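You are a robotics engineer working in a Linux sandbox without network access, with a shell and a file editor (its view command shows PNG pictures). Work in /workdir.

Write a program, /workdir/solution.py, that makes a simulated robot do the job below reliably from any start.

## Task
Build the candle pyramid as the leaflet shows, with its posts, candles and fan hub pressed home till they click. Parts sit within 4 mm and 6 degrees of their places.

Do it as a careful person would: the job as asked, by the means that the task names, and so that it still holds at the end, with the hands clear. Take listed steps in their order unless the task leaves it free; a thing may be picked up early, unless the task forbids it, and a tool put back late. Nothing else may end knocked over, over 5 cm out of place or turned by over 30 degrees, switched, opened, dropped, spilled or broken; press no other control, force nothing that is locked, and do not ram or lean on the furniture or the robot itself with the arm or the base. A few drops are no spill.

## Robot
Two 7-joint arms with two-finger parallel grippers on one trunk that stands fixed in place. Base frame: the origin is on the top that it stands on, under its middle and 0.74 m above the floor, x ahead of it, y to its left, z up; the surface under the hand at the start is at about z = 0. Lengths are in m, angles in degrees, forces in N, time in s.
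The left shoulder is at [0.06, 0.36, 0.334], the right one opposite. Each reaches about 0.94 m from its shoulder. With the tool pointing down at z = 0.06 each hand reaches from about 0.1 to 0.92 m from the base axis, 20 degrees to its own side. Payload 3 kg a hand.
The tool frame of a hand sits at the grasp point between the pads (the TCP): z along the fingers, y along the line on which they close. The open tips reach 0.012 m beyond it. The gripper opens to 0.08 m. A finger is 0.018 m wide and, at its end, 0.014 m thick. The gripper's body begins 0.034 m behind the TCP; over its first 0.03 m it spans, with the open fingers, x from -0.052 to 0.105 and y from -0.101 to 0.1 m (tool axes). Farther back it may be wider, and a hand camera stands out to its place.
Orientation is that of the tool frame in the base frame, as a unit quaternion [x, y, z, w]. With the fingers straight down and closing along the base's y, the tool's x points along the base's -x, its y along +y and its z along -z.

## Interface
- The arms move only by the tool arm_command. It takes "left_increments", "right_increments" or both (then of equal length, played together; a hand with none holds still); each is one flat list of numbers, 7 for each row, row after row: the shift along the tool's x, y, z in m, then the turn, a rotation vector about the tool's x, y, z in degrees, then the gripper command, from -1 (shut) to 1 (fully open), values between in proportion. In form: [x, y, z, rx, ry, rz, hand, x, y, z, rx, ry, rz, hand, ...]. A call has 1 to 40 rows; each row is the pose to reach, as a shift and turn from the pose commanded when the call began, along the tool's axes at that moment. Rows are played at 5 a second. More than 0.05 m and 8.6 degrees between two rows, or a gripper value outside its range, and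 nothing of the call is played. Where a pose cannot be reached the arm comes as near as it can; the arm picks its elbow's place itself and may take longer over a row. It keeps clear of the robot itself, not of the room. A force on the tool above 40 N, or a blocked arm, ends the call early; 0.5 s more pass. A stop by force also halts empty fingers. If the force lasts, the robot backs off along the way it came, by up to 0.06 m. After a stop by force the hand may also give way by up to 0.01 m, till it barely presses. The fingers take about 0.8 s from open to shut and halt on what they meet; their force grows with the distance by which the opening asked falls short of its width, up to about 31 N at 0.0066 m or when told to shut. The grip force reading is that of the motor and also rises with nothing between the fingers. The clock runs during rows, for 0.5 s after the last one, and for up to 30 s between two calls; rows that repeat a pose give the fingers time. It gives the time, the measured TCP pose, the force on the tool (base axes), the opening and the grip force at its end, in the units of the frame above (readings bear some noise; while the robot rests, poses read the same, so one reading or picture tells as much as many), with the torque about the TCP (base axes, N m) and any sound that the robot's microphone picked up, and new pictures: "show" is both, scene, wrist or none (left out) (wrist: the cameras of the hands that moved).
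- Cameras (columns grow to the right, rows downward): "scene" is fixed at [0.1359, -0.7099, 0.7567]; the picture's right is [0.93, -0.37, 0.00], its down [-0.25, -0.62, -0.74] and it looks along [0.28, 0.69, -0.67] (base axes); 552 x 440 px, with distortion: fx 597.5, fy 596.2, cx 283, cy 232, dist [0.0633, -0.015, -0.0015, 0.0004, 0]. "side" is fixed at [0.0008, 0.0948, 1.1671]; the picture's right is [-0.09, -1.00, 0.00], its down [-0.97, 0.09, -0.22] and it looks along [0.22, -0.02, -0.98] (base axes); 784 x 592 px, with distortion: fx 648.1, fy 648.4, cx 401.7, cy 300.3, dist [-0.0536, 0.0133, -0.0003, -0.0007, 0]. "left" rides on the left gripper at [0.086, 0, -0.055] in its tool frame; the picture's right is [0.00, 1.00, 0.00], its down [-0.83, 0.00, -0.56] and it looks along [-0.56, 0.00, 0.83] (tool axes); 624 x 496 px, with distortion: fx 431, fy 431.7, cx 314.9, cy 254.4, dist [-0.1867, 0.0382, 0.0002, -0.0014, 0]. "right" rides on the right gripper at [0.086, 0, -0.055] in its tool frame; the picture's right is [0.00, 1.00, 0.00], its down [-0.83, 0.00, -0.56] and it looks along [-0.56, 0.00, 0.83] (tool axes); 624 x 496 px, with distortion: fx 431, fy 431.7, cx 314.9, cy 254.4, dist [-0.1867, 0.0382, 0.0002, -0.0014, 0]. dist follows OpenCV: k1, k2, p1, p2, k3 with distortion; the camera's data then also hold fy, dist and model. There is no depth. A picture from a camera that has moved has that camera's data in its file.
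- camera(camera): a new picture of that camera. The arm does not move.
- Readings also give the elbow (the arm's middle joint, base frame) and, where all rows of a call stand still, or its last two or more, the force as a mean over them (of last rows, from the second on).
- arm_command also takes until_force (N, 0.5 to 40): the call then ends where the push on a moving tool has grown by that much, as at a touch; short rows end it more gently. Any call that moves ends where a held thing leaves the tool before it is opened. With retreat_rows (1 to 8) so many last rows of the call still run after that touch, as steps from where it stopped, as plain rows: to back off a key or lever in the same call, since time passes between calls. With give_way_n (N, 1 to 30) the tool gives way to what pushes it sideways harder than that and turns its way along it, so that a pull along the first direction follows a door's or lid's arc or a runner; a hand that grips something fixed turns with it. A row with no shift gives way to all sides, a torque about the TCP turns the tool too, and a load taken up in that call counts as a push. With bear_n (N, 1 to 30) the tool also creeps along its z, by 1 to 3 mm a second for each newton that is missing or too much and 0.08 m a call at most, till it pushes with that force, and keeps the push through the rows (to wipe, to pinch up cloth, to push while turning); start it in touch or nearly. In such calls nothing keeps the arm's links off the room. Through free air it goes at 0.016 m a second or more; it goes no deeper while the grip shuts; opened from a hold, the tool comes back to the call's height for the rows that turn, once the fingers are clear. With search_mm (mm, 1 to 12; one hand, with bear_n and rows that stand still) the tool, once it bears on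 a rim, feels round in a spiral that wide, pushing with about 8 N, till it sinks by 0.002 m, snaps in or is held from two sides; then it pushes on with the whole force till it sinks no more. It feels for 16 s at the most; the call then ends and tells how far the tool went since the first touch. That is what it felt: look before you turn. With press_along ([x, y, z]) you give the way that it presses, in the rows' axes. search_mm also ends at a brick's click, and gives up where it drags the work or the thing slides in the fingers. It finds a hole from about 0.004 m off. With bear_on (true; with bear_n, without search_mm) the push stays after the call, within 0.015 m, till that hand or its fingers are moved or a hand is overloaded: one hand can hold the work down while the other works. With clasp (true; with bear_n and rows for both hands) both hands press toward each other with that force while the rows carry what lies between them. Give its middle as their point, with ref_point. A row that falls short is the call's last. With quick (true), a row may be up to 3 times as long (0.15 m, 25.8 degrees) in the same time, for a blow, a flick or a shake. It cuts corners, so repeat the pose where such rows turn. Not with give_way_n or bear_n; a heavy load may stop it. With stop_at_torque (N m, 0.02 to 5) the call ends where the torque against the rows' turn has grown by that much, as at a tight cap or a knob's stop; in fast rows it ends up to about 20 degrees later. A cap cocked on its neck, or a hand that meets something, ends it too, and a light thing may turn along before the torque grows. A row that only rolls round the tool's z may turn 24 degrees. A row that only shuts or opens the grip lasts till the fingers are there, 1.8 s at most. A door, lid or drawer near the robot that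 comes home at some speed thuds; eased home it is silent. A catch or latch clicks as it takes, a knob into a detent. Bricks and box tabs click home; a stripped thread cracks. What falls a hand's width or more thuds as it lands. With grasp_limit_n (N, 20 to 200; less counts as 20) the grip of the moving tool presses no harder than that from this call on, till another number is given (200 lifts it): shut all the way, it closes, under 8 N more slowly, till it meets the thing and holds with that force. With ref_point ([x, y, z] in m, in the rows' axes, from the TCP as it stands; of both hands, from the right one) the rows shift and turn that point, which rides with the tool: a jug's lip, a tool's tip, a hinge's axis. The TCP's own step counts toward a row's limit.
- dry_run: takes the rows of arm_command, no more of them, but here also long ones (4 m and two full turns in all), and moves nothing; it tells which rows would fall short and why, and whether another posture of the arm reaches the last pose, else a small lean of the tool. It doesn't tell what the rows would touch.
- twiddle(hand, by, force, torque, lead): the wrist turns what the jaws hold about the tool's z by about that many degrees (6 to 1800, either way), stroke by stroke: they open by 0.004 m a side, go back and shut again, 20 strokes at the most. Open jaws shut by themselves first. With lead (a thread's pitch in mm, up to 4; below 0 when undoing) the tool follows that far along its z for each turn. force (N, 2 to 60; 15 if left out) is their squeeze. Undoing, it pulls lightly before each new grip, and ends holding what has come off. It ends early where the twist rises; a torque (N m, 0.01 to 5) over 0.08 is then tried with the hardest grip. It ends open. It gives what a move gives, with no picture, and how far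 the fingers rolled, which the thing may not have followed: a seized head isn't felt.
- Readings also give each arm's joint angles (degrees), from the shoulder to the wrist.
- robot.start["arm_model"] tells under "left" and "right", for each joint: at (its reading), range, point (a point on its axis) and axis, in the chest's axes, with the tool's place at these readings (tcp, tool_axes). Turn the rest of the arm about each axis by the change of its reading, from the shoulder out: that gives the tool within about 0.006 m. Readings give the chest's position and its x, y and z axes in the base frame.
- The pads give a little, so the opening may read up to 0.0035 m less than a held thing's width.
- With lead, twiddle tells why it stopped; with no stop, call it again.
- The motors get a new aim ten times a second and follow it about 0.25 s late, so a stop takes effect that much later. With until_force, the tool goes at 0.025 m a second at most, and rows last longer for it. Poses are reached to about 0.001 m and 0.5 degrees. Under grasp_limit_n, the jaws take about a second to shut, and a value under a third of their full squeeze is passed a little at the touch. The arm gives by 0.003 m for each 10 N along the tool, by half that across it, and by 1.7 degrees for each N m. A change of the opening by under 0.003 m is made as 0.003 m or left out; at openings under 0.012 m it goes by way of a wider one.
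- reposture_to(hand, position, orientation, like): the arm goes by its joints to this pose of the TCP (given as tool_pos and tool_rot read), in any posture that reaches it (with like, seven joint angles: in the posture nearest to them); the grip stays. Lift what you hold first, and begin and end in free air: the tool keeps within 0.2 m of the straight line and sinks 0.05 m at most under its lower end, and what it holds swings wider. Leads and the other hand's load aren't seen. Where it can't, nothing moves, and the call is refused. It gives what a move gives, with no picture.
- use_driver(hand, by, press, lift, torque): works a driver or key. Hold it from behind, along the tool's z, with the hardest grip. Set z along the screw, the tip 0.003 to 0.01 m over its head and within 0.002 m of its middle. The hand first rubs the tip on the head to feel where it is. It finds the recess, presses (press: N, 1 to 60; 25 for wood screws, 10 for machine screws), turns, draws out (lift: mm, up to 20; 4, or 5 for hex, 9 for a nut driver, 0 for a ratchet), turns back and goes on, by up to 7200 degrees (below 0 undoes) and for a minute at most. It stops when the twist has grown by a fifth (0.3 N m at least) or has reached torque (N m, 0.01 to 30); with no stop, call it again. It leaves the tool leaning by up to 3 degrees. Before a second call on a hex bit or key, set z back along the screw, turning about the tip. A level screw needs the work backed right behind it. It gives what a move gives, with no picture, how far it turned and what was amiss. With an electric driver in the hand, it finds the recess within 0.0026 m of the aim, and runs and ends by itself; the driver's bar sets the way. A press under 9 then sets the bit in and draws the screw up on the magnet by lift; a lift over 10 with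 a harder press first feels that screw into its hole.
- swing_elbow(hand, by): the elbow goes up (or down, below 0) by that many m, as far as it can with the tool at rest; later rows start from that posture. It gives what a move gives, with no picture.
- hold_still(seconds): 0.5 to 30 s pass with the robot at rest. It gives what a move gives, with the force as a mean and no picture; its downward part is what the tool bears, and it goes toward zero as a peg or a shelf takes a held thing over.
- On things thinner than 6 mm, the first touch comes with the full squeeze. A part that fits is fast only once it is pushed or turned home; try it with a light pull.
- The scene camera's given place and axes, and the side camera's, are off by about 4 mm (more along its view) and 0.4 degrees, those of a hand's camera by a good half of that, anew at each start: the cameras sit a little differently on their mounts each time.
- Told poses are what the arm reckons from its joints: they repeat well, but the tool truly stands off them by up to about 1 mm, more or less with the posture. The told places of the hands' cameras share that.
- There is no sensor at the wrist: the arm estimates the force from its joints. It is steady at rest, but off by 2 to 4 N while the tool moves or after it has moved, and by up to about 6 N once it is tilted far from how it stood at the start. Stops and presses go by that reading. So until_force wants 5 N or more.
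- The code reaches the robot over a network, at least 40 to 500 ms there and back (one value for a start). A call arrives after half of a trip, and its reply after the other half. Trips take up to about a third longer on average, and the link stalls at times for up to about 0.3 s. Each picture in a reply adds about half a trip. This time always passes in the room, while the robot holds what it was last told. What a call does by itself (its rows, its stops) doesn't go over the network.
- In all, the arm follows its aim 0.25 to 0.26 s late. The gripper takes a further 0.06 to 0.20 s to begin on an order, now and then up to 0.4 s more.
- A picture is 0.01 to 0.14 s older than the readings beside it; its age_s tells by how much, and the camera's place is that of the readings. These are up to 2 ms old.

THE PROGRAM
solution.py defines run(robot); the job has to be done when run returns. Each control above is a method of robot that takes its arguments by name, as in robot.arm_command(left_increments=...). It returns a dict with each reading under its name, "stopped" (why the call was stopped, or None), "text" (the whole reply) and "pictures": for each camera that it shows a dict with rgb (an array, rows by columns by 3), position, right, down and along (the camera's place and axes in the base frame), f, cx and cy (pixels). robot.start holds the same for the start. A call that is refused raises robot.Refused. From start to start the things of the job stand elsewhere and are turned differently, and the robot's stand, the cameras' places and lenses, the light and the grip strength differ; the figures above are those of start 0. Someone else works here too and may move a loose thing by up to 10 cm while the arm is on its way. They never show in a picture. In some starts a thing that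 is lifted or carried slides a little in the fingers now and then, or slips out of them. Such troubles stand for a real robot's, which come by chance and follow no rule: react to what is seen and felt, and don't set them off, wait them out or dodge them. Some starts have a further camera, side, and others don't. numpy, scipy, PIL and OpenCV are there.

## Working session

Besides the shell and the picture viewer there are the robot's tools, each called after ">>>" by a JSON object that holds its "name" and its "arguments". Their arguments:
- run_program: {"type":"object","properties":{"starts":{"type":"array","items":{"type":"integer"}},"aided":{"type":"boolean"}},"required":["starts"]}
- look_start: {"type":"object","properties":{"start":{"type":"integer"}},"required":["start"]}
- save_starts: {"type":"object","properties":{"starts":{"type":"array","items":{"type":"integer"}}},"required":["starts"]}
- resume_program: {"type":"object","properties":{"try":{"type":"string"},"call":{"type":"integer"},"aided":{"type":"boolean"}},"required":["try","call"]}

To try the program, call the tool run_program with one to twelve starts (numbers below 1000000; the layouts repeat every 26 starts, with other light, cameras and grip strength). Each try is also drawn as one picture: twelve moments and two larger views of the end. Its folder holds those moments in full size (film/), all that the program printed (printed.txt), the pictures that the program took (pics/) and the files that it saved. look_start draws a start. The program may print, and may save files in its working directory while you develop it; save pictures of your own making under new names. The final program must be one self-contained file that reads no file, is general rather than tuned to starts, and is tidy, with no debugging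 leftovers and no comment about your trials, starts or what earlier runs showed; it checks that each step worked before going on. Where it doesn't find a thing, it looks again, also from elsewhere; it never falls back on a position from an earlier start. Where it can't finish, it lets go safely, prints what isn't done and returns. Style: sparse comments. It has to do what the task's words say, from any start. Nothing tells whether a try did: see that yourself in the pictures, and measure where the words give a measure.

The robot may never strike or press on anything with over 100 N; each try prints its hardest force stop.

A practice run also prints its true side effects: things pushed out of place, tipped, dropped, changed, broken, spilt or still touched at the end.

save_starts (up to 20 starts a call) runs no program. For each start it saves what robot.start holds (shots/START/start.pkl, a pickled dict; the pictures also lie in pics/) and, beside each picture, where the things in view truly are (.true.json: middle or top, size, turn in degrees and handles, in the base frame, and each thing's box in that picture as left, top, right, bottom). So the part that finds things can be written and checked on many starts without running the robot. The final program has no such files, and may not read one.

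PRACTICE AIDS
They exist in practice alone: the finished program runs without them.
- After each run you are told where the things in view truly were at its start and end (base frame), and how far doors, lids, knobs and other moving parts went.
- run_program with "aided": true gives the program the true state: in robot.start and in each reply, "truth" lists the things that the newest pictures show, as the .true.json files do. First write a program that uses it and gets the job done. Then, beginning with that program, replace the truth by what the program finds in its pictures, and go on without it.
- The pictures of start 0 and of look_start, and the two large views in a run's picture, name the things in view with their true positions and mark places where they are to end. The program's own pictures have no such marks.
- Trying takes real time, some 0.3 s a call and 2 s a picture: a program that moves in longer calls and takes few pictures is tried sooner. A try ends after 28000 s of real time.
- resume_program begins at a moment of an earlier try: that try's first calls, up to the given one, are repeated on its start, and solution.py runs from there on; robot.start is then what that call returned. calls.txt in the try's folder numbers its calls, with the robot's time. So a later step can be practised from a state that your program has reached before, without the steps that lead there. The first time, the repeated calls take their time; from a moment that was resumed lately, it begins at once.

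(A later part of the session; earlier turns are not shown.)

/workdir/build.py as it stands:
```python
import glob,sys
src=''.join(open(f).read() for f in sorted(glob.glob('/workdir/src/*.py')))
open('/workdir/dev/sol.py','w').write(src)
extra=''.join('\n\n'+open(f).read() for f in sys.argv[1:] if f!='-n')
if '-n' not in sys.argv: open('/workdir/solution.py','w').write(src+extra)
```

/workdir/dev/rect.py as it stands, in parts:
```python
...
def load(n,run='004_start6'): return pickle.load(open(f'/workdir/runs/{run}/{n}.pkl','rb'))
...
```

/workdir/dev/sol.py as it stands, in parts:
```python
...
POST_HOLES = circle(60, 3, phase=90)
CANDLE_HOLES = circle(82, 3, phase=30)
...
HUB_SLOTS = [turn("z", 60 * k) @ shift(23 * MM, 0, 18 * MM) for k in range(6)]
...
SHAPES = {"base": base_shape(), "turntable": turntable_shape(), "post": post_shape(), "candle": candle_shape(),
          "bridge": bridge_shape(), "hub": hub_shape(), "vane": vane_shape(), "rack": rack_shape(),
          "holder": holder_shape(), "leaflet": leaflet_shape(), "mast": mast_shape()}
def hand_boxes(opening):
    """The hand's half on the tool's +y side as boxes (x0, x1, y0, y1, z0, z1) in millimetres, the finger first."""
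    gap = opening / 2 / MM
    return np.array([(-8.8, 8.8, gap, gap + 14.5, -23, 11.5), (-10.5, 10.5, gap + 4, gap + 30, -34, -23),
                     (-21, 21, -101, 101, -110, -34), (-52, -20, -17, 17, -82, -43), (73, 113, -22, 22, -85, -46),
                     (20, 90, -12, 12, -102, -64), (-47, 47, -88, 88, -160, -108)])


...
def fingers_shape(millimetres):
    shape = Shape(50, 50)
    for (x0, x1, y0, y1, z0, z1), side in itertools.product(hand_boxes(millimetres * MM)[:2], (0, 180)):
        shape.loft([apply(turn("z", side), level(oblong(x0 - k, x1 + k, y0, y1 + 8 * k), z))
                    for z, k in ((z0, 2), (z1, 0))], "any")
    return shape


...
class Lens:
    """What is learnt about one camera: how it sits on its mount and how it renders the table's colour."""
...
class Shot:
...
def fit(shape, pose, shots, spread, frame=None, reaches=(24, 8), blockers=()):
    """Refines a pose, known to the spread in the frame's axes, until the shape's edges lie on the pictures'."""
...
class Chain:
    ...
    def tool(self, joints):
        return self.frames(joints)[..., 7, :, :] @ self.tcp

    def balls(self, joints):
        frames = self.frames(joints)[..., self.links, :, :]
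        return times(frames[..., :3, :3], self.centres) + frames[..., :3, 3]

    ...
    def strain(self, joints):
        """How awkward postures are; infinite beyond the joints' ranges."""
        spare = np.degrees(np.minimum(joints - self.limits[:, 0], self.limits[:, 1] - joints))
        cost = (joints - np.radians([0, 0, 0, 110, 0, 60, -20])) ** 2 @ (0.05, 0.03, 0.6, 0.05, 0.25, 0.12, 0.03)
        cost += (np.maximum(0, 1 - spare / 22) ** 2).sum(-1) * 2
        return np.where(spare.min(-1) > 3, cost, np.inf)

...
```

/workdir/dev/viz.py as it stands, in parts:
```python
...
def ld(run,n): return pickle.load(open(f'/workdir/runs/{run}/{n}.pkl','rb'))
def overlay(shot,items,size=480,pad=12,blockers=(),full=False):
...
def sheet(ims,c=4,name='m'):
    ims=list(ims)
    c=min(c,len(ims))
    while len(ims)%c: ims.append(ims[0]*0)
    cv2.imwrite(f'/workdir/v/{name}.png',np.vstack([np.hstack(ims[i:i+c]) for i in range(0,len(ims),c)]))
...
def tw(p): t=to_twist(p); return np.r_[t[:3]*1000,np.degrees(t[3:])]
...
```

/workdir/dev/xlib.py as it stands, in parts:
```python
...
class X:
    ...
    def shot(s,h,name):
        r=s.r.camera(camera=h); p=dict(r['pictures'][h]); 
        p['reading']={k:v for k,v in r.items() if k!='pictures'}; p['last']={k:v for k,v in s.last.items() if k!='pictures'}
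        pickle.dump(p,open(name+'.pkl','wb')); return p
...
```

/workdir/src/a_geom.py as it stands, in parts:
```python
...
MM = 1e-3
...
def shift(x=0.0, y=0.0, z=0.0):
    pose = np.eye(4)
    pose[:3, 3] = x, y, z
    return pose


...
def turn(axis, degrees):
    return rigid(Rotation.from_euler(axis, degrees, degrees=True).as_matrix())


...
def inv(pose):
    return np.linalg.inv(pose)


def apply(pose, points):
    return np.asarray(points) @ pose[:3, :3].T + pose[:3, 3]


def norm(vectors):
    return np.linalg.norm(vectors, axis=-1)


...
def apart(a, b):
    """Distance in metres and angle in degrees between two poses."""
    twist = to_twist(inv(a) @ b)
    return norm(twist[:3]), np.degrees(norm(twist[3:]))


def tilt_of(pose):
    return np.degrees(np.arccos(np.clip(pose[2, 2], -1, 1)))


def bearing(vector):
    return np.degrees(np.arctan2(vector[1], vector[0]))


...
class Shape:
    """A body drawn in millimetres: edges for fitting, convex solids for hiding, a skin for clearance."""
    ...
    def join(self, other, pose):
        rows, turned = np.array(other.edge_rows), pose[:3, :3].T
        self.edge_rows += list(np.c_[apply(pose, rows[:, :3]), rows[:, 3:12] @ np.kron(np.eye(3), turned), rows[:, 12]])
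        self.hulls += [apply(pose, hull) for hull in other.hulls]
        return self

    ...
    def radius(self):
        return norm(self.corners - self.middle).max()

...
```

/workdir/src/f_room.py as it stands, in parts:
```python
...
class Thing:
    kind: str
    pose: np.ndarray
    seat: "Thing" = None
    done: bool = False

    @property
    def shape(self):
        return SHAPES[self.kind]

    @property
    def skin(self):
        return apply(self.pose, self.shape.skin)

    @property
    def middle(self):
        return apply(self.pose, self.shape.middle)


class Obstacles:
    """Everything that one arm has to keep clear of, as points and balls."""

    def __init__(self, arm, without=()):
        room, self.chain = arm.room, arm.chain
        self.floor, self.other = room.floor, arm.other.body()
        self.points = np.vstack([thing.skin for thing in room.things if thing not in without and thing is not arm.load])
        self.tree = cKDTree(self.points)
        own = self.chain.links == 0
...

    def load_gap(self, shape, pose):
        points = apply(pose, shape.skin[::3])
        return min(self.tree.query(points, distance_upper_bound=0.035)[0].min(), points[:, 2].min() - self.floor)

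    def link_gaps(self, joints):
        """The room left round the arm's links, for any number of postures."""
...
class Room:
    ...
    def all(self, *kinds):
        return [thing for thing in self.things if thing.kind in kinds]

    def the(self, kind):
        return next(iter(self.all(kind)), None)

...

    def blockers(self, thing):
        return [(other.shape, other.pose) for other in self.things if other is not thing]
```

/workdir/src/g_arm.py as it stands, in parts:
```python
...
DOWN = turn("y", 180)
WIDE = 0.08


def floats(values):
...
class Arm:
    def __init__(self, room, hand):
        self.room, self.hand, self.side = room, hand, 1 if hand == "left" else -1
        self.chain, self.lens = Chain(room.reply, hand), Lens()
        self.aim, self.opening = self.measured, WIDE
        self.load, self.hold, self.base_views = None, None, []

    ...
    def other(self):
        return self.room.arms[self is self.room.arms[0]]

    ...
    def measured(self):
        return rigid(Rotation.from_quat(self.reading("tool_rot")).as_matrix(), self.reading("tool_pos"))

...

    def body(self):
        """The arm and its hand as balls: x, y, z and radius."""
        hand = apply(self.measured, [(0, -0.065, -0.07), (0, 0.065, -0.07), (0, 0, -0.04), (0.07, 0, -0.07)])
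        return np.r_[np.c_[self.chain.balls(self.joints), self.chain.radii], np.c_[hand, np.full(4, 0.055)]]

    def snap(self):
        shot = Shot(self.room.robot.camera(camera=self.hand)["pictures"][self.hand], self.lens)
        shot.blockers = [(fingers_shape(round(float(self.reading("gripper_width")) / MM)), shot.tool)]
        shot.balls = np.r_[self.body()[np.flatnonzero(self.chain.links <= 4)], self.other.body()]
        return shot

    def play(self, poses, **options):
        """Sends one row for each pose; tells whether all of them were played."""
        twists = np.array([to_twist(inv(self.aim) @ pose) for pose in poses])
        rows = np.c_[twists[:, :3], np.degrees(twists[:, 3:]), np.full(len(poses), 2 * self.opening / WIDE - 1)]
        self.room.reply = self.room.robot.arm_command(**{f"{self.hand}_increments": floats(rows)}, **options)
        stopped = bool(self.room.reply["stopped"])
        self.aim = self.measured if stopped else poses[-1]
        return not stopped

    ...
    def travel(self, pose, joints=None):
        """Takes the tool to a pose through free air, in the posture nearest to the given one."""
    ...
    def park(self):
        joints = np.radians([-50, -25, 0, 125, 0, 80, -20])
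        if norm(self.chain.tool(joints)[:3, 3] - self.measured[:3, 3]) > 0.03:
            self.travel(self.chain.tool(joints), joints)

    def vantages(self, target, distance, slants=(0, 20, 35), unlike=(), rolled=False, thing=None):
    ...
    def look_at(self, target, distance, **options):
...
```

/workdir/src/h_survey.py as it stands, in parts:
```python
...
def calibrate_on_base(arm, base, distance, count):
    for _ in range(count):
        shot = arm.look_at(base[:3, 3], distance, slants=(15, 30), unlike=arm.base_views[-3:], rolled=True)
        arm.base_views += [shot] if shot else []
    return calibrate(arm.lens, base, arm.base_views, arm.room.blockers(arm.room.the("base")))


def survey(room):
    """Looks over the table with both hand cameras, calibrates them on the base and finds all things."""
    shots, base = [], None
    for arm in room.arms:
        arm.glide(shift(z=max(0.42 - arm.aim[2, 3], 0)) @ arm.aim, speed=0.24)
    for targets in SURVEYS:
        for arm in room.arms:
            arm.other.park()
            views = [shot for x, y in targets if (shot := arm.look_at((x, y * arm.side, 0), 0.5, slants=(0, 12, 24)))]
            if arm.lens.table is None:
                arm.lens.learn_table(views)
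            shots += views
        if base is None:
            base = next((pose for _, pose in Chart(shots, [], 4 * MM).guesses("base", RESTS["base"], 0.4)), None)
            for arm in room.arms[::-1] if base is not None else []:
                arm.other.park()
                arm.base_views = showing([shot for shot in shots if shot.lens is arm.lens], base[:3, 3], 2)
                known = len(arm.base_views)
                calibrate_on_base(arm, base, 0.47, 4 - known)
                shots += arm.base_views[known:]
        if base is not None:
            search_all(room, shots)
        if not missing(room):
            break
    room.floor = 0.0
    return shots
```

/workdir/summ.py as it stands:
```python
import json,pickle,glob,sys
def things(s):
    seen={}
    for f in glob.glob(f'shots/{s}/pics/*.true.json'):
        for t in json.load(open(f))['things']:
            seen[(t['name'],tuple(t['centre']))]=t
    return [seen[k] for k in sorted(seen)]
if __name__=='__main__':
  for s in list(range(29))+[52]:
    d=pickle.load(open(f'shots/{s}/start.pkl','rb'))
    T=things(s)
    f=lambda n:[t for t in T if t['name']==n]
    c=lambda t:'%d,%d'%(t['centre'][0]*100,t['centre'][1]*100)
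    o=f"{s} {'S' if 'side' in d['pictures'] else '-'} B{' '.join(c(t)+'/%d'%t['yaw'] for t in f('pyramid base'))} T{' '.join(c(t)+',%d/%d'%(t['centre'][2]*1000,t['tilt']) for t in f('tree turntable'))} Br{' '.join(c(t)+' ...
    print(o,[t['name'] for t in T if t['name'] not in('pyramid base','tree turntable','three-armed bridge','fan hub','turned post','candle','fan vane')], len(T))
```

```bash
cd /workdir && cat >> dev/viz.py <<'EOF'
def rundir(run): return sorted(glob.glob(f'/workdir/runs/{run}' if '_' in run else f'/workdir/runs/*_start{run}'))[-1].split('/')[-1]
def shot_of(run,n):
    d=ld(run,'s%03d'%n); d['rgb']=cv2.imdecode(d['rgb'],1)
    s=Shot(d,Lens(d['offset'],d['table'])); s.balls=d['balls']; s.blockers=[(fingers_shape(round(d['width']*1000)),s.tool)]; s.hand=d['hand']; s.n=n; s.truth=d['truth']; s.width=d['width']; s.joints=d.get('joints')
    return s
def shape_of(name):
    if isinstance(name,str): return SHAPES[name]
    sh=Shape()
    for k,p in name: sh.join(SHAPES[k],p)
    return sh
def fit_of(run,k):
    f=dict(ld(run,'fits')[k]); f['name']=f['shape']; f['shape']=shape_of(f['shape']); f['shots']=[shot_of(run,n) for n in f['shots']]; f['blockers']=[(shape_of(a),b) for a,b in f['blockers']]
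    return f
def refit(f,**k):
    a=dict(shape=f['shape'],pose=f['pose'],shots=f['shots'],spread=f['spread'],frame=f['frame'],reaches=f['reaches'],blockers=f['blockers']); a.update(k); return fit(**a)
def label(im,t): cv2.putText(im,t,(4,16),0,.5,(0,0,0),3); cv2.putText(im,t,(4,16),0,.5,(255,255,255),1); return im
EOF
cat > dev/vf.py <<'EOF'
# vf.py RUN item...   item = fit index | sN (whole shot)
import sys; sys.path.insert(0,'/workdir/dev')
from viz import *
ims=[]; run=rundir(sys.argv[1]); S=400
for a in sys.argv[2:]:
    if a[0]=='r': run=rundir(a[1:]); continue
    if a[0]=='s':
        im=cv2.resize(shot_of(run,int(a[1:])).rgb[::-1,::-1,::-1],(S,S*496//624),interpolation=cv2.INTER_AREA); ims.append(label(cv2.copyMakeBorder(im,0,S-len(im),0,0,0),a)); continue
    f=fit_of(run,int(a))
    for s in f['shots'][-2:]: ims.append(label(overlay(s,[(f['shape'],f['out'])],S,pad=25,blockers=f['blockers']),f"f{a} s{s.n} q{f['q']:.2f}"))
sheet(ims,4 if len(ims)>6 or len(ims)==4 else 3)
EOF
python build.py -n; python dev/vf.py 011_start56 11 12 s27 3 8 16
```

```text
(no output)
```

View /workdir/v/m.png

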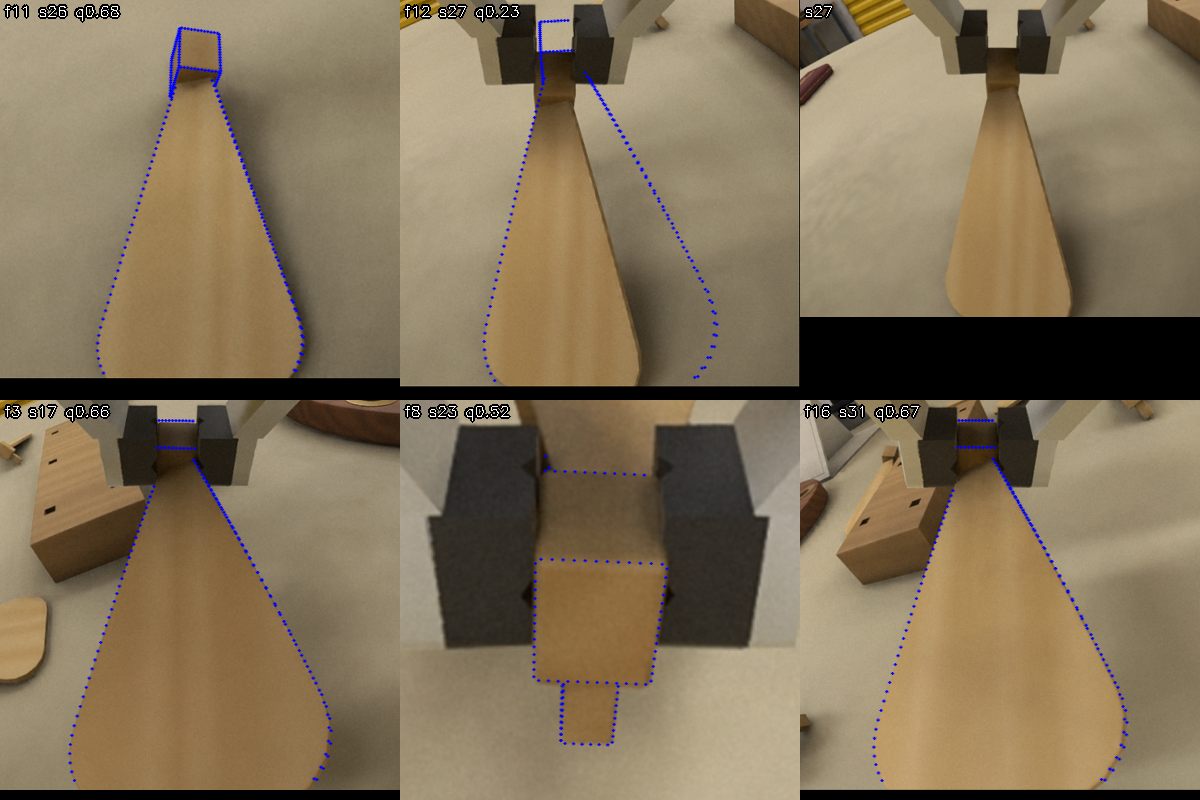

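```bash
cd /workdir && cat > /tmp/t.py <<'EOF'
import sys; sys.path.insert(0,'/workdir/dev')
from viz import *
f=fit_of('011_start56',12); s=f['shots'][0]
for dz in (0,4,8,12):
  for p in (-15,0,15,30):
    P=s.tool@shift(z=dz*MM)@turn('y',p)@inv(s.tool)@f['pose']; t=time.time()
    r=refit(f,pose=P,spread=np.r_[2*MM,.5*MM,3*MM,np.radians([2,8,1])],reaches=(40,16,6))
    print(dz,p,'%.2f'%r.quality,tw(inv(f['pose'])@r.pose),'%.2fs'%(time.time()-t))
EOF
python /tmp/t.py; cat runs/011_start56/printed.txt; sed -n 78,86p runs/011_start56/calls.txt
```

```text
0 -15 0.32 [-1.63  0.68 -6.64  1.06 21.16 -0.79] 0.15s
0 0 0.30 [-1.46  0.4  -8.83  1.22 13.    0.31] 0.05s
0 15 0.13 [ 5.48  0.02 -8.15  0.07 -8.39  0.61] 0.05s
0 30 0.08 [ 11.39   0.15  -3.31   0.27 -34.1    0.27] 0.04s
4 -15 0.36 [-0.7   0.07 -9.07  0.39 15.86  0.17] 0.06s
4 0 0.29 [-1.89  0.63 -8.78  1.49 11.62  0.32] 0.05s
4 15 0.12 [ 2.79 -0.05 -9.82  0.2  -5.35  0.38] 0.04s
4 30 0.09 [ 11.25   0.15  -3.46   0.4  -34.34   0.1 ] 0.03s
8 -15 0.46 [ -4.14   0.21 -10.19   0.25  21.69  -0.56] 0.04s
8 0 0.28 [-2.29  0.67 -9.25  1.59  9.96  0.57] 0.04s
8 15 0.31 [ -0.39  -0.02 -11.45   0.83   0.97   2.41] 0.04s
8 30 0.09 [  9.9   -0.01  -4.42  -0.07 -34.48   0.03] 0.03s
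12 -15 0.52 [ -3.9    0.21 -10.87   0.16  20.73  -0.58] 0.05s
12 0 0.38 [ -4.55  -0.04 -12.13   0.57  16.98  -0.04] 0.04s
12 15 0.33 [ -3.24   0.08 -13.16   0.98   3.28   1.89] 0.04s
12 30 0.10 [ -0.65   1.59 -12.26   2.34  -8.66   0.27] 0.04s
skip 30
relief 15 az 180 gaps [ 5.5 27.7] True w 0.0116 0.0116 q0.66 tool in vane vs nominal [-0.5  0.3  0.5  1.2 -0.9 -0.3]
skip 8
relief 22 az 0 gaps [ 9.3 35. ] True w 0.0119 0.0119 q0.52 tool in vane vs nominal [ 0.6  0.3  2.7  2.9  1.9 -0.2]
relief 12 az 180 gaps [4.3 3.3] True w 0.0116 0.0112 q0.24 tool in vane vs nominal [-0.5  3.5 -0.5  5.7  6.   2.9]
relief 4 az 180 gaps [2.4 8.2] True w 0.0116 0.0116 q0.67 tool in vane vs nominal [ 0.9  0.1  0.4  0.2 -0.4 -0.3]
78 174.9 s camera
79 177.2 s arm_command
80 178.9 s arm_command
81 180.3 s arm_command
82 181.6 s arm_command
83 182.0 s camera
84 184.3 s arm_command
85 185.7 s arm_command
86 187.3 s arm_command
```

```bash
cd /workdir && cat dev/e4.py | cut -c1-220; ls runs; cat runs/007_start8/printed.txt | cut -c1-260 | head -60; python - <<'EOF'
import pickle,json
s=pickle.load(open('shots/0/start.pkl','rb'))
print(s['arm_model']['left']['range'])
print(open('shots/0/pics/'+[f for f in __import__('os').listdir('shots/0/pics') if 'side' in f and 'true' in f][0]).read()[:1500])
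EOF
```

```text
def Ry(d): return Rot.from_euler('y',d,degrees=True).as_matrix()
def Rx(d): return Rot.from_euler('x',d,degrees=True).as_matrix()
def run(robot):
    x=X(robot); L='left'; Rr='right'; x.g[L]=-1
    print(robot.start.keys())
    x.last=robot.hold_still(seconds=0.5)
    B=np.array([0.364,0.036,0.022]); yb=-6
    H=B+Rz(yb+330)@[0.06,0,0]
    x.move(Rr,*look(x,Rr,(B[0],B[1],0.1),85,15,0.42))
    x.move(L,(*H[:2],0.38),down(30)); x.move(L,(*H[:2],0.38),down(144)); x.say(L,'over')
    x.move(L,(*H[:2],0.158)); x.move(L,(*H[:2],0.13),step=0.002,until_force=8); x.say(L,'in')
    p=x.pose(L)[0]
    for k in range(9):
        x.cmd(L,[[0,0,0.001,0,0,0,-1]]*3); x.say(L,'press'); extra(x)
    x.cmd(L,[[0,0,-0.006,0,0,0,-1]]*3); x.say(L,'back')
    x.cmd(L,[[0,0,-0.003,0,0,0,-1]]*3); x.say(L,'pull');extra(x)
    x.grip(L,G(0.03)); x.move(L,(*H[:2],0.32)); truth(x,['turned post'])
    for a,yaw in ((210,24),(90,-96)):
        H=B+Rz(yb+a)@[0.06,0,0]
        x.move(L,(*H[:2],0.32),down(yaw)); x.move(L,(*H[:2],0.141)); x.grip(L,-1)
        if a==210: x.cmd(L,[[0,0,0.002*k,0,0,0,-1] for k in range(1,8)],until_force=28)
        else: x.cmd(L,[[0]*6+[-1]]*10,bear_n=28)
        x.say(L,'press'); extra(x)
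        x.grip(L,G(0.03)); x.say(L,'open'); x.move(L,(*H[:2],0.32))
    truth(x,['turned post','tree turntable','pyramid base'])
    c=np.array([0.353,0.464,0])+Rz(-28)@[0,-0.0145,0]
    x.move(L,c+[0,0,0.3],down(-28),g=G(0.055)); x.move(L,c+[0,0,0.08]); x.shot(L,'br_pre'); x.move(L,c+[0,0,0.0215],step=0.01); x.say(L,'at'); x.grip(L,-1); x.say(L,'shut'); x.shot(L,'br_shut')
    x.move(L,c+[0,0,0.27]); x.move(L,(*B[:2],0.27),down(-6)); x.move(L,(*B[:2],0.232)); x.shot(L,'br_over')
    x.move(Rr,*look(x,Rr,(B[0],B[1],0.19),85,0,0.25));x.shot(Rr,'br_side')
    x.move(L,(*B[:2],0.185),step=0.004,until_force=8); x.say(L,'in1'); x.shot(L,'br_over2')
    x.move(L,(*B[:2],0.16),step=0.002,until_force=8); x.say(L,'in2'); extra(x); x.shot(Rr,'br_in')
    x.grip(L,G(0.055)); x.move(L,(*B[:2],0.32)); truth(x,['three-armed bridge','tree turntable'])
    P=np.array([0.328,0.191,0.066]); H=B+Rz(yb+150)@[0.082,0,0]; R=down(-36)@Ry(-30); 
    x.move(L,P+[0,0,0.26],down(0)@Ry(-30),g=G(0.03)); x.move(L,P,step=0.02); x.say(L,'at'); x.grip(L,-1); x.say(L,'shut'); x.shot(L,'c_shut')
    x.move(L,P+[0,0,0.22]); x.move(L,(*H[:2],0.29),R); x.move(L,(*H[:2],0.085),step=0.02); x.say(L,'over'); x.shot(L,'c_over')
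    x.move(L,(*H[:2],0.055),step=0.002,until_force=8); x.say(L,'in'); extra(x)
    x.move(L,x.pose(L)[0]-[0,0,0.012],step=0.001,until_force=22); x.say(L,'press'); extra(x); x.shot(L,'c_in')
    x.grip(L,G(0.03)); x.say(L,'open'); x.move(L,(*H[:2],0.32)); truth(x,['candle']); x.move(L,(0.4,0.4,0.33),down(-30))
    c=np.array([0.239,-0.167,0])
    x.move(Rr,(0.35,-0.25,0.35)); rep(x,Rr,c+[0,0,0.3],down(45),like=[45,-30,0,150,0,50,0])
    x.move(Rr,c+[0,0,0.1],g=G(0.035)); x.move(Rr,c+[0,0,0.031],step=0.02); x.say(Rr,'at'); x.grip(Rr,-1); x.say(Rr,'shut'); x.shot(Rr,'h_shut')
    x.move(Rr,c+[0,0,0.28]); x.move(Rr,(*B[:2],0.28)); 
    rep(x,L,*look(x,L,(B[0],B[1],0.25),-60,-15,0.22)); x.shot(L,'h_side')
    x.move(Rr,(*B[:2],0.245)); x.shot(Rr,'h_over')
    x.move(Rr,(*B[:2],0.2),step=0.002,until_force=8); x.say(Rr,'in'); extra(x)
    x.move(Rr,x.pose(Rr)[0]-[0,0,0.012],step=0.001,until_force=22); x.say(Rr,'press'); extra(x)
    x.move(L,*look(x,L,(B[0],B[1],0.2),-60,0,0.22)); x.shot(L,'h_in')
    x.grip(Rr,G(0.035)); x.say(Rr,'open'); x.move(Rr,(*B[:2],0.29)); x.shot(Rr,'h_free');  truth(x,['fan hub','tree turntable'])
    x.move(L,*look(x,L,(B[0],B[1],0.3),-45,0,0.24)); x.shot(L,'fing_y')
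    x.move(Rr,(*B[:2],0.29),down(135)); x.shot(L,'fing_x');x.move(L,*look(x,L,(B[0],B[1],0.29),-45,0,0.17)); x.shot(L,'fing_x2')
003_start0
004_start6
005_start8
006_start8
007_start8
008_start8
009_start0
010_start28
010_start30
010_start35
010_start36
010_start38
010_start42
010_start44
010_start46
010_start49
011_start27
011_start56
 t 286.3 [0.3507, 0.2056, 0.3007] [0.567, 0.619, -0.365, 0.403] F [-1.0, -2.4, 0.1] T [0.07, 0.26, 0.29] w 0.0801 0.1 [-12.0, -39.1, 9.8, 170.5, 77.1, 77.5, -130.5]
STOPPED stopped in row 26 (right hand): the force on the tool changed by as much as was asked; the commanded pose now lies on the row's line, as far along as the tool got
in t 294.2 [0.3656, 0.036, 0.2222] [-0.382, 0.924, 0.001, 0.001] F [0.3, 0.7, -0.1] T [-0.01, 0.18, -0.16] w 0.0129 36.0 [-42.3, -56.8, 86.2, 130.4, 61.7, 71.7, -34.1]
   | stopped in row 26 (right hand): the force on the tool changed by as much as was asked; the commanded pose now lies on the row's line, as far along as the tool got | keys ['stopped in row 26 (right hand)']
press t 295.4 [0.3658, 0.036, 0.2221] [-0.382, 0.924, 0.001, 0.001] F [0.3, 0.7, 1.9] T [-0.02, 0.21, -0.16] w 0.0129 36.5 [-42.4, -56.8, 86.2, 130.4, 61.7, 71.7, -34.1]
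   |  | keys []
press t 296.7 [0.3656, 0.0359, 0.2221] [-0.381, 0.925, 0.001, 0.001] F [-0.1, 0.5, 4.4] T [-0.02, 0.14, -0.17] w 0.0129 35.7 [-42.3, -56.8, 86.2, 130.4, 61.7, 71.6, -34.1]
   |  | keys []
press t 298.0 [0.3656, 0.036, 0.222] [-0.381, 0.925, 0.001, 0.002] F [0.0, 1.0, 6.7] T [-0.1, 0.12, -0.21] w 0.0129 35.9 [-42.3, -56.8, 86.2, 130.4, 61.7, 71.6, -34.1]
   |  | keys []
press t 299.3 [0.3654, 0.0359, 0.222] [-0.381, 0.925, 0.001, 0.002] F [0.0, 1.0, 9.2] T [-0.09, 0.11, -0.21] w 0.0129 35.8 [-42.2, -56.8, 86.2, 130.5, 61.7, 71.5, -34.1]
   |  | keys []
press t 300.5 [0.3661, 0.0363, 0.222] [-0.382, 0.924, 0.001, 0.002] F [-0.1, -0.2, 11.3] T [0.01, 0.15, -0.22] w 0.0129 35.7 [-42.4, -56.7, 86.3, 130.3, 61.7, 71.5, -34.1]
   |  | keys []
press t 301.8 [0.3662, 0.0364, 0.222] [-0.381, 0.925, 0.001, 0.002] F [0.1, -0.2, 13.7] T [0.01, 0.12, -0.22] w 0.0129 35.9 [-42.4, -56.7, 86.3, 130.3, 61.7, 71.5, -34.1]
   |  | keys []
press t 303.1 [0.3662, 0.0365, 0.2219] [-0.381, 0.925, 0.001, 0.002] F [0.1, -0.2, 13.5] T [0.02, 0.12, -0.22] w 0.0129 35.9 [-42.4, -56.7, 86.3, 130.3, 61.7, 71.4, -34.1]
   |  | keys []
press t 304.4 [0.3664, 0.0367, 0.2218] [-0.381, 0.925, 0.001, 0.003] F [-0.5, -0.1, 16.2] T [-0.01, 0.05, -0.19] w 0.0133 36.5 [-42.4, -56.7, 86.4, 130.3, 61.7, 71.4, -34.1]
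   |  | keys []
open t 307.9 [0.3657, 0.0356, 0.2217] [-0.381, 0.925, 0.001, -0.001] F [0.0, -0.5, 1.6] T [0.02, -0.09, -0.16] w 0.0353 0.0 [-42.5, -56.4, 86.4, 130.3, 61.4, 71.7, -34.0]
   TRUE tree turntable [0.365, 0.035, 0.104] -65.0 0
   TRUE fan hub [0.365, 0.035, 0.218] -85.0 0
{'stopped': None, 'text': 'every row is in reach', 'every row is in reach': '', 'truth': [{'name': 'pyramid base', 'centre': [0.365, 0.036, 0.011], 'size': [0.204, 0.204, 0.022], 'yaw': -6.0, 'tilt': 0, 'foot_top_z': [0.0, 0.022]}, {'name': 'tree turntable', '
at t 330.6 [0.3851, -0.2551, 0.0409] [-0.707, 0.707, -0.001, 0.001] F [-0.1, 0.2, -0.7] T [0.03, 0.05, 0.0] w 0.0304 0.1 [-102.0, -21.1, 135.4, 158.1, 66.3, 15.9, -120.1]
shut t 331.9 [0.3851, -0.2549, 0.041] [-0.707, 0.707, -0.001, 0.001] F [0.1, 0.3, -0.8] T [0.04, 0.04, 0.01] w 0.0112 35.9 [-102.0, -21.1, 135.4, 158.1, 66.3, 15.9, -120.1]
[[-164.0, 164.0], [-99.0, 99.0], [-164.0, 164.0], [6.0, 174.0], [-164.0, 164.0], [-33.0, 179.0], [-209.0, 119.0]]
{"time_s": 0.0, "things": [{"name": "pyramid base", "centre": [0.377, 0.103, 0.011], "size": [0.204, 0.204, 0.022], "yaw": -88.0, "tilt": 0, "foot_top_z": [0.0, 0.022], "box": [324, 185, 435, 292]}, {"name": "tree turntable", "centre": [0.13, 0.09, 0.1], "size": [0.088, 0.088, 0.2], "yaw": -61.0, "tilt": 0, "foot_top_z": [0.0, 0.2], "box": [374, 343, 424, 394]}, {"name": "three-armed bridge", "centre": [0.418, 0.522, 0.011], "size": [0.129, 0.113, 0.022], "yaw": 29.0, "tilt": 0, "foot_top_z": [0.0, 0.022], "box": [129, 198, 198, 258]}, {"name": "fan vane", "centre": [0.165, -0.053, 0.008], "size": [0.097, 0.042, 0.033], "yaw": 82.0, "tilt": 32, "foot_top_z": [-0.026, 0.041], "box": [448, 331, 503, 356]}, {"name": "fan vane", "centre": [0.358, -0.075, 0.008], "size": [0.097, 0.042, 0.033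], "yaw": -129.0, "tilt": 32, "foot_top_z": [-0.026, 0.041], "box": [451, 220, 501, 261]}, {"name": "fan vane", "centre": [0.478, -0.222, 0.008], "size": [0.097, 0.042, 0.033], "yaw": 15.0, "tilt": 32, "foot_top_z": [-0.026, 0.041], "box": [524, 151, 558, 197]}, {"name": "fan vane", "centre": [0.228, -0.268, 0.008], "size": [0.097, 0.042, 0.033], "yaw": 174.0, "tilt": 32, "foot_top_z": [-0.026, 0.041], "box": [576, 272, 602, 325]}, {"name": "fan vane", "centre": [0.549, -0.072, 0.008], "size": [0.097, 0.042, 0.033], "yaw": -23.0, "tilt": 32, "foot_top_z": [-0.026, 0.041], "box": [451, 123, 478, 170]}, {"name": "fan vane", "centre": [0.473, -0.31, 0.008], "size": [0.097, 0.042, 0.033], "yaw": 36
```

```bash
cd /workdir
python - <<'EOF'
import re
p='/workdir/src/f_room.py'; s=open(p).read()
s=s.replace('''    seat: "Thing" = None
    done: bool = False
''','''    seat: "Thing" = None
    done: bool = False
    tried: list = field(default_factory=list)
''')
a=s.index('class Obstacles'); b=s.index('    def load_gap')
s=s[:a]+'''def box_gaps(points, opening, radii=0.0):
    """The distance from each of the hand's boxes to the nearest of some points given in the tool's frame."""
    boxes, points = hand_boxes(opening)[:, None] * MM, np.c_[points[:, 0], np.abs(points[:, 1]), points[:, 2]]
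    outside = np.maximum(boxes[..., ::2] - points, points - boxes[..., 1::2])
    return (norm(np.maximum(outside, 0)) + np.minimum(outside.max(-1), 0) - radii).min(1, initial=0.035)


class Obstacles:
    """Everything that one arm has to keep clear of, as points and balls."""

    def __init__(self, arm, without=(), other_joints=None):
        room, self.chain = arm.room, arm.chain
        self.floor, self.other = room.floor, arm.other.body(other_joints)
        self.points = np.vstack([thing.skin for thing in room.things if thing not in without and thing is not arm.load])
        self.tree = cKDTree(self.points)
        own = self.chain.links == 0
        self.balls = np.r_[self.other, np.c_[self.chain.centres[own], self.chain.radii[own]]]

    def hand_gaps(self, pose, opening):
        """The room left round the fingers and round the rest of the hand."""
        heights = hand_boxes(opening).reshape(-1, 3, 2) * MM * np.c_[[pose[2, 0], -abs(pose[2, 1]), pose[2, 2]]]
        points = apply(inv(pose), self.points)
        points = points[(np.abs(points - (0.03, 0, -0.075)) < (0.12, 0.135, 0.12)).all(1)]
        gaps = np.min([pose[2, 3] + heights.min(2).sum(1) - self.floor, box_gaps(points, opening),
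                       box_gaps(apply(inv(pose), self.balls[:, :3]), opening, self.balls[:, 3])], axis=0)
        return gaps[:2].min(), gaps[2:].min()

'''+s[b:]
s=s.replace('''    def blockers(self, thing):
        return [(other.shape, other.pose) for other in self.things if other is not thing]''','''    def family(self, thing):
        """A thing and all that is plugged into it, except for what spins freely."""
        children = [child for child in self.things if thing and child.seat is thing and child.kind != "turntable"]
        return [thing] + [member for child in children for member in self.family(child)]

    def blockers(self, thing):
        family = self.family(thing)
        return [(other.shape, other.pose) for other in self.things if other not in family]

    def compound(self, thing):
        """The shape of a thing's family, in the thing's frame."""
        family, shape = self.family(thing), Shape()
        if len(family) == 1:
            return thing.shape
        for member in family:
            shape.join(member.shape, inv(thing.pose) @ member.pose)
        return shape
''')
open(p,'w').write(s.rstrip('\n')+'\n')

p='/workdir/src/g_arm.py'; s=open(p).read()
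s=s.replace('''WIDE = 0.08
''','''WIDE = 0.08
PARKED = np.radians([-50, -25, 0, 125, 0, 80, -20])
''')
s=s.replace('''    def body(self):
        """The arm and its hand as balls: x, y, z and radius."""
        hand = apply(self.measured, [(0, -0.065, -0.07), (0, 0.065, -0.07), (0, 0, -0.04), (0.07, 0, -0.07)])
        return np.r_[np.c_[self.chain.balls(self.joints), self.chain.radii], np.c_[hand, np.full(4, 0.055)]]
''','''    def body(self, joints=None):
        """The arm and its hand as balls: x, y, z and radius."""
        joints = self.joints if joints is None else joints
        hand = apply(self.chain.tool(joints), [(0, -0.065, -0.07), (0, 0.065, -0.07), (0, 0, -0.04), (0.07, 0, -0.07)])
        return np.r_[np.c_[self.chain.balls(joints), self.chain.radii], np.c_[hand, np.full(4, 0.055)]]
''')
s=s.replace('''self.other.body()]
        return shot
''','''self.other.body()]
        if self.load:
            self.load.pose = shot.tool @ self.hold
        return shot
''')
s=s.replace('''        joints = np.radians([-50, -25, 0, 125, 0, 80, -20])
        if norm(self.chain.tool(joints)[:3, 3] - self.measured[:3, 3]) > 0.03:
            self.travel(self.chain.tool(joints), joints)
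''','''        if norm(self.chain.tool(PARKED)[:3, 3] - self.measured[:3, 3]) > 0.03:
            self.travel(self.chain.tool(PARKED), PARKED)
''')
s=s.replace('''        stopped = bool(self.room.reply["stopped"])
''','''        stopped = bool(self.room.reply["stopped"])
        self.clicked |= any(sound in str(self.room.reply.get("heard")) for sound in ("snap", "click"))
''')
s=s.replace('''        self.load, self.hold, self.base_views = None, None, []''','''        self.load, self.hold, self.clicked, self.base_views = None, None, False, []''')
open(p,'w').write(s.rstrip('\n')+'\n')

p='/workdir/src/h_survey.py'; s=open(p).read()
s=s.replace('''        shot = arm.look_at(base[:3, 3], distance, slants=(15, 30), unlike=arm.base_views[-3:], rolled=True)
''','''        shot = arm.look_at(base[:3, 3], distance, slants=(15, 30), unlike=arm.base_views[-3:], rolled=True,
                           thing=arm.room.the("base"))
''')
s=s.replace('''    room.floor = 0.0
    return shots''','''    room.floor = 0.0
    for arm, base in itertools.product(room.arms, room.all("base")):
        arm.other.park()
        base.pose = calibrate_on_base(arm, base.pose, 0.24, 4).pose
    return shots''')
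open(p,'w').write(s.rstrip('\n')+'\n')
EOF
cat > src/i_plan.py <<'EOF'


# ---------------------------------------------------------------- choosing grasps and places

@dataclass
class Part:
    """How a kind of part is taken and where it goes; lengths in millimetres."""
    pad: tuple  # the point that the pads close on
    width: float
    azimuths: range
    seat: str
    slots: list
    period: int  # the turn after which it fits its place again
    depth: float  # how far it goes in
    clicks: bool = False


# in the leaflet's order
PARTS = {
    "turntable": Part((0, 0, 183), 5.8, range(0, 360, 30), "base", [shift(z=4 * MM)], 30, 18),
    "post": Part((0, 0, 131), 15, range(0, 360, 30), "base", [shift(*hole * MM, 10 * MM) for hole in POST_HOLES],
                 30, 12, True),
    "bridge": Part((0, 0, 19.5), 33, range(15, 360, 30), "base", [shift(z=147 * MM)], 120, 57),
    "candle": Part((0, 0, 58), 14, range(0, 360, 30), "base", [shift(*hole * MM, 10 * MM) for hole in CANDLE_HOLES],
                   15, 12, True),
    "hub": Part((0, 0, 27.6), 14, range(0, 360, 30), "turntable", [shift(z=185 * MM)], 30, 15, True),
    "vane": Part((5.8, 0, 13), 12, range(0, 360, 180), "hub", HUB_SLOTS, 360, 11.5),
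}
PITCHES = (0, 15, -15, 30, -30, 45, -45, 60, -60, 75, -75, 90, -90)
APPROACH, LIFT = 0.06, 0.05


@dataclass
class Place:
    seat: Thing
    slot: np.ndarray
    depth: float = 0.0

    @property
    def pose(self):
        return self.seat.pose @ self.slot if self.seat else self.slot


@dataclass
class Choice:
    cost: float = np.inf
    joints: np.ndarray = None
    grasp: np.ndarray = None
    place: Place = None


def free_places(room, kind, seat, slots):
    part, taken = PARTS[kind], [thing.pose for thing in room.all(kind) if thing.seat is seat]
    return [Place(seat, slot @ turn("z", yaw), part.depth * MM) for slot in slots
            if all(apart(seat.pose @ slot, pose)[0] > 0.012 for pose in taken) for yaw in range(0, 360, part.period)]


def final_places(room, kind):
    return free_places(room, kind, room.the(PARTS[kind].seat), PARTS[kind].slots)


def hover_height(place):
    """How far over its place a part is clear of the pyramid, wherever that may have been pushed."""
    return max(place.depth + 0.06, 0.235 - place.pose[2, 3]) if place.seat else 0.06


def squared(thing):
    """The pose that the closing fingers give a thing: they take most of the roll out of a vane that lies aslant."""
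    if thing.kind != "vane":
        return thing.pose
    roll = np.degrees(np.arctan(thing.pose[2, 1] / thing.pose[2, 2]))
    return thing.pose @ shift(z=0.01) @ turn("x", -np.clip(0.7 * roll, -22, 22)) @ shift(z=-0.01)


def grasps(thing):
    """Tool poses in the thing's frame, each with a cost, the surest first."""
    part, found = PARTS[thing.kind], []
    downhill = bearing(thing.pose[2]) if tilt_of(thing.pose) > 8 and part.period <= 30 else 0
    for azimuth, pitch, shallow in itertools.product(part.azimuths, PITCHES, (0, 2.5, 5, 8)):
        grasp = (shift(*np.array(part.pad) * MM) @ turn("z", azimuth + downhill) @ DOWN @ turn("y", pitch)
                 @ shift(z=-(3 + shallow) * MM))
        found.append((abs(pitch) / 25 + 0.3 * shallow + 0.8 * (thing.kind == "vane" and azimuth == 0), grasp))
    return sorted(found, key=lambda entry: entry[0])


class Planner:
    """Weighs the ways in which one arm can take a thing and put it somewhere."""

    def __init__(self, arm, thing):
        self.arm, self.thing, self.width, self.known = arm, thing, PARTS[thing.kind].width * MM, {}
        self.round_thing = Obstacles(arm, [thing], PARKED)
        threaded = arm.room.all("turntable") if thing.kind == "bridge" else []
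        self.round_place = Obstacles(arm, [thing, *threaded], PARKED)

    def effort(self, obstacles, poses, opening):
        """How awkward and how tight a way through the poses is, and the posture to begin it in."""
        key = (np.round(poses[:2], 3) + 0.0).tobytes()
        if key in self.known:
            return self.known[key]
        self.known[key] = np.inf, None
        postures = self.arm.chain.postures(np.array(poses), 8)
        costs, fingers, body = self.arm.chain.strain(postures).max(0), np.inf, np.inf
        usable = np.argsort(costs)[:min(8, np.isfinite(costs).sum())]
        if not len(usable):
            return self.known[key]
        for pose in poses[::-1]:
            fingers, body = np.minimum((fingers, body), obstacles.hand_gaps(pose, opening))
            if fingers < 0.3 * MM or body < 3 * MM:
                return self.known[key]
        links = obstacles.link_gaps(postures[:, usable].reshape(-1, 7)).reshape(len(poses), -1).min(0)
        costs = costs[usable] + np.where(links < 0.004, np.inf, 2 * np.maximum(0, 1 - links / 0.03) ** 2)
        tight = 2 * max(0, 1 - body / 0.02) ** 2 + max(0, 1 - fingers / 0.003) ** 2
        self.known[key] = costs.min() + tight, postures[0, usable[costs.argmin()]]
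        return self.known[key]

    def to_take(self, grasp):
        tool = squared(self.thing) @ grasp
        if tool[2, 2] > 0.05 or box_gaps(apply(inv(grasp), self.thing.shape.skin), self.width + 4 * MM).min() < 0:
            return np.inf, None
        poses = [tool @ shift(z=-APPROACH), shift(z=LIFT) @ tool, tool @ shift(z=-APPROACH / 2), tool]
        cost, joints = self.effort(self.round_thing, poses, self.width + 14 * MM)
        return cost + sum(apart(tool, tried)[1] < 10 for tried in self.thing.tried) * 0.5, joints

    def to_put(self, grasp, places):
        best = Choice()
        for place in places:
            tool, height = place.pose @ grasp, hover_height(place)
            poses = [shift(z=height * share) @ tool for share in (1, 0.6, 0.35, 0.15)] + [tool @ shift(z=-0.025), tool]
            cost, joints = self.effort(self.round_place, poses, self.width - 1.5 * MM)
            if cost < best.cost:
                best = Choice(cost, joints, grasp, place)
        return best

    def to_move(self, places, bound=np.inf):
        best = Choice(bound)
        for cost, grasp in grasps(self.thing):
            if cost + 0.3 > best.cost:
                break
            taking, joints = self.to_take(grasp)
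            if cost + taking < best.cost:
                putting = self.to_put(grasp, places)
                if cost + taking + putting.cost < best.cost:
                    best = Choice(cost + taking + putting.cost, joints, grasp, putting.place)
        return best


def plan_move(room, thing, places):
    """The arm and the grasp with which a thing gets to one of the places most easily."""
    chosen, best = None, Choice()
    for arm in nearest_arms(room, thing.middle):
        choice = Planner(arm, thing).to_move(places, best.cost)
        if choice.grasp is not None:
            chosen, best = arm, choice
    return chosen, best


def nearest_arms(room, point):
    return sorted(room.arms, key=lambda arm: norm(arm.chain.points[1] - point))
EOF
cat > dev/t_plan.py <<'EOF'
import sys; sys.path.insert(0,'/workdir/dev')
from viz import *
class Fake:
    def __init__(s,st): s.start=pickle.load(open(f'/workdir/shots/{st%26}/start.pkl','rb'))
def room_of(L):
    room=Room(Fake(L)); room.things=[]; room.floor=0
    for k,p,seat in pickle.load(open(f'/workdir/dev/rooms/{L}.pkl','rb')): room.things.append(Thing(k,p,seat and room.the(seat)))
    return room
if __name__=='__main__':
  for L in ([int(a) for a in sys.argv[1:]] or sorted(int(f.split('/')[-1][:-4]) for f in glob.glob('/workdir/dev/rooms/*.pkl'))):
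    room=room_of(L); t=time.time(); o=''
    for kind in PARTS:
        o+=' |'+kind[:2]
        for th in room.all(kind):
            arm,c=plan_move(room,th,final_places(room,kind))
            if arm is None: o+=' NONE'; continue
            pitch=np.degrees(np.arctan2(-c.grasp[2,0],-c.grasp[2,2]))
            o+=' %s%.1f'%(arm.hand[0],c.cost)+('/%d'%round(pitch) if abs(pitch)>1 else '')+('r' if kind=='vane' and c.grasp[0,0]<0 else '')
            th.pose,th.seat,th.done=c.place.pose,c.place.seat,True
    print(L,'%.0fs'%(time.time()-t),o,flush=True)
EOF
python build.py -n && python dev/t_plan.py
```

```text
0 82s  |tu r1.0/15 |po r1.3/15 r2.0/-15 r1.1/15 |br l0.5 |ca r2.0/15 r1.5/15 r1.5/15 |hu l0.6 |va r5.3/15 r4.9/15 NONE NONE l6.0/-15r NONE
2 92s  |tu l0.8 |po r1.7/-30 l1.7/-30 r1.6/15 |br r0.9 |ca r1.9/15 r1.7/15 r1.7/15 |hu l1.1 |va l4.2/15 l6.3/-30r l5.4/-15r l4.6/15 r6.5/15 l5.5/15
4 66s  |tu r0.1 |po r1.6/-30 l1.7/-15 r1.4/-15 |br r0.3 |ca l1.3/15 r2.1/15 r1.9/15 |hu r0.5 |va r5.1/-15r NONE l7.2/-15r l4.7/15 l7.1/-30r l5.9/-15r
9 61s  |tu r0.1 |po l1.2/15 r1.6/15 l1.1/15 |br r0.3 |ca l1.6/15 r1.4/15 l1.2/15 |hu l0.5 |va l4.0/30 l4.5/15 l5.2/15 r5.5/15 NONE r5.4/-15r
10 62s  |tu l0.3 |po r1.9/-30 r1.8/-30 r1.7/15 |br l2.6/-15 |ca r1.5/15 r2.3/15 r2.0/15 |hu l1.2 |va r4.5/15 NONE r8.5/15 l4.8/15 NONE l5.5/15
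12 79s  |tu l1.6/-30 |po l1.4/-30 l2.5/-30 l4.7/-60 |br l2.3/-15 |ca l4.6/15 l2.3/-45 l6.7/-60 |hu r3.9/-30 |va r3.9/30 l5.7/15 l7.6/-30r l5.7/-30r NONE NONE
16 77s  |tu l0.9 |po r1.8/-30 r1.8/-30 r1.7/15 |br r2.6/-30 |ca r1.5/15 r2.3/15 r1.8/15 |hu l1.6 |va NONE r6.2/15 l4.6/15 l5.2/15 l5.0/15 l6.0/-30r
18 53s  |tu r0.9/-15 |po l1.4/15 r1.5/-30 r1.6 |br r1.0 |ca r1.5/15 r1.9/15 r1.6/15 |hu l0.5 |va l5.3/-15r l5.7/15 NONE r5.2/15 NONE l6.4/-15r
Still running in the background as job /tmp/bash_jobs.1000/0639de63ae3e (pid 2841).
```

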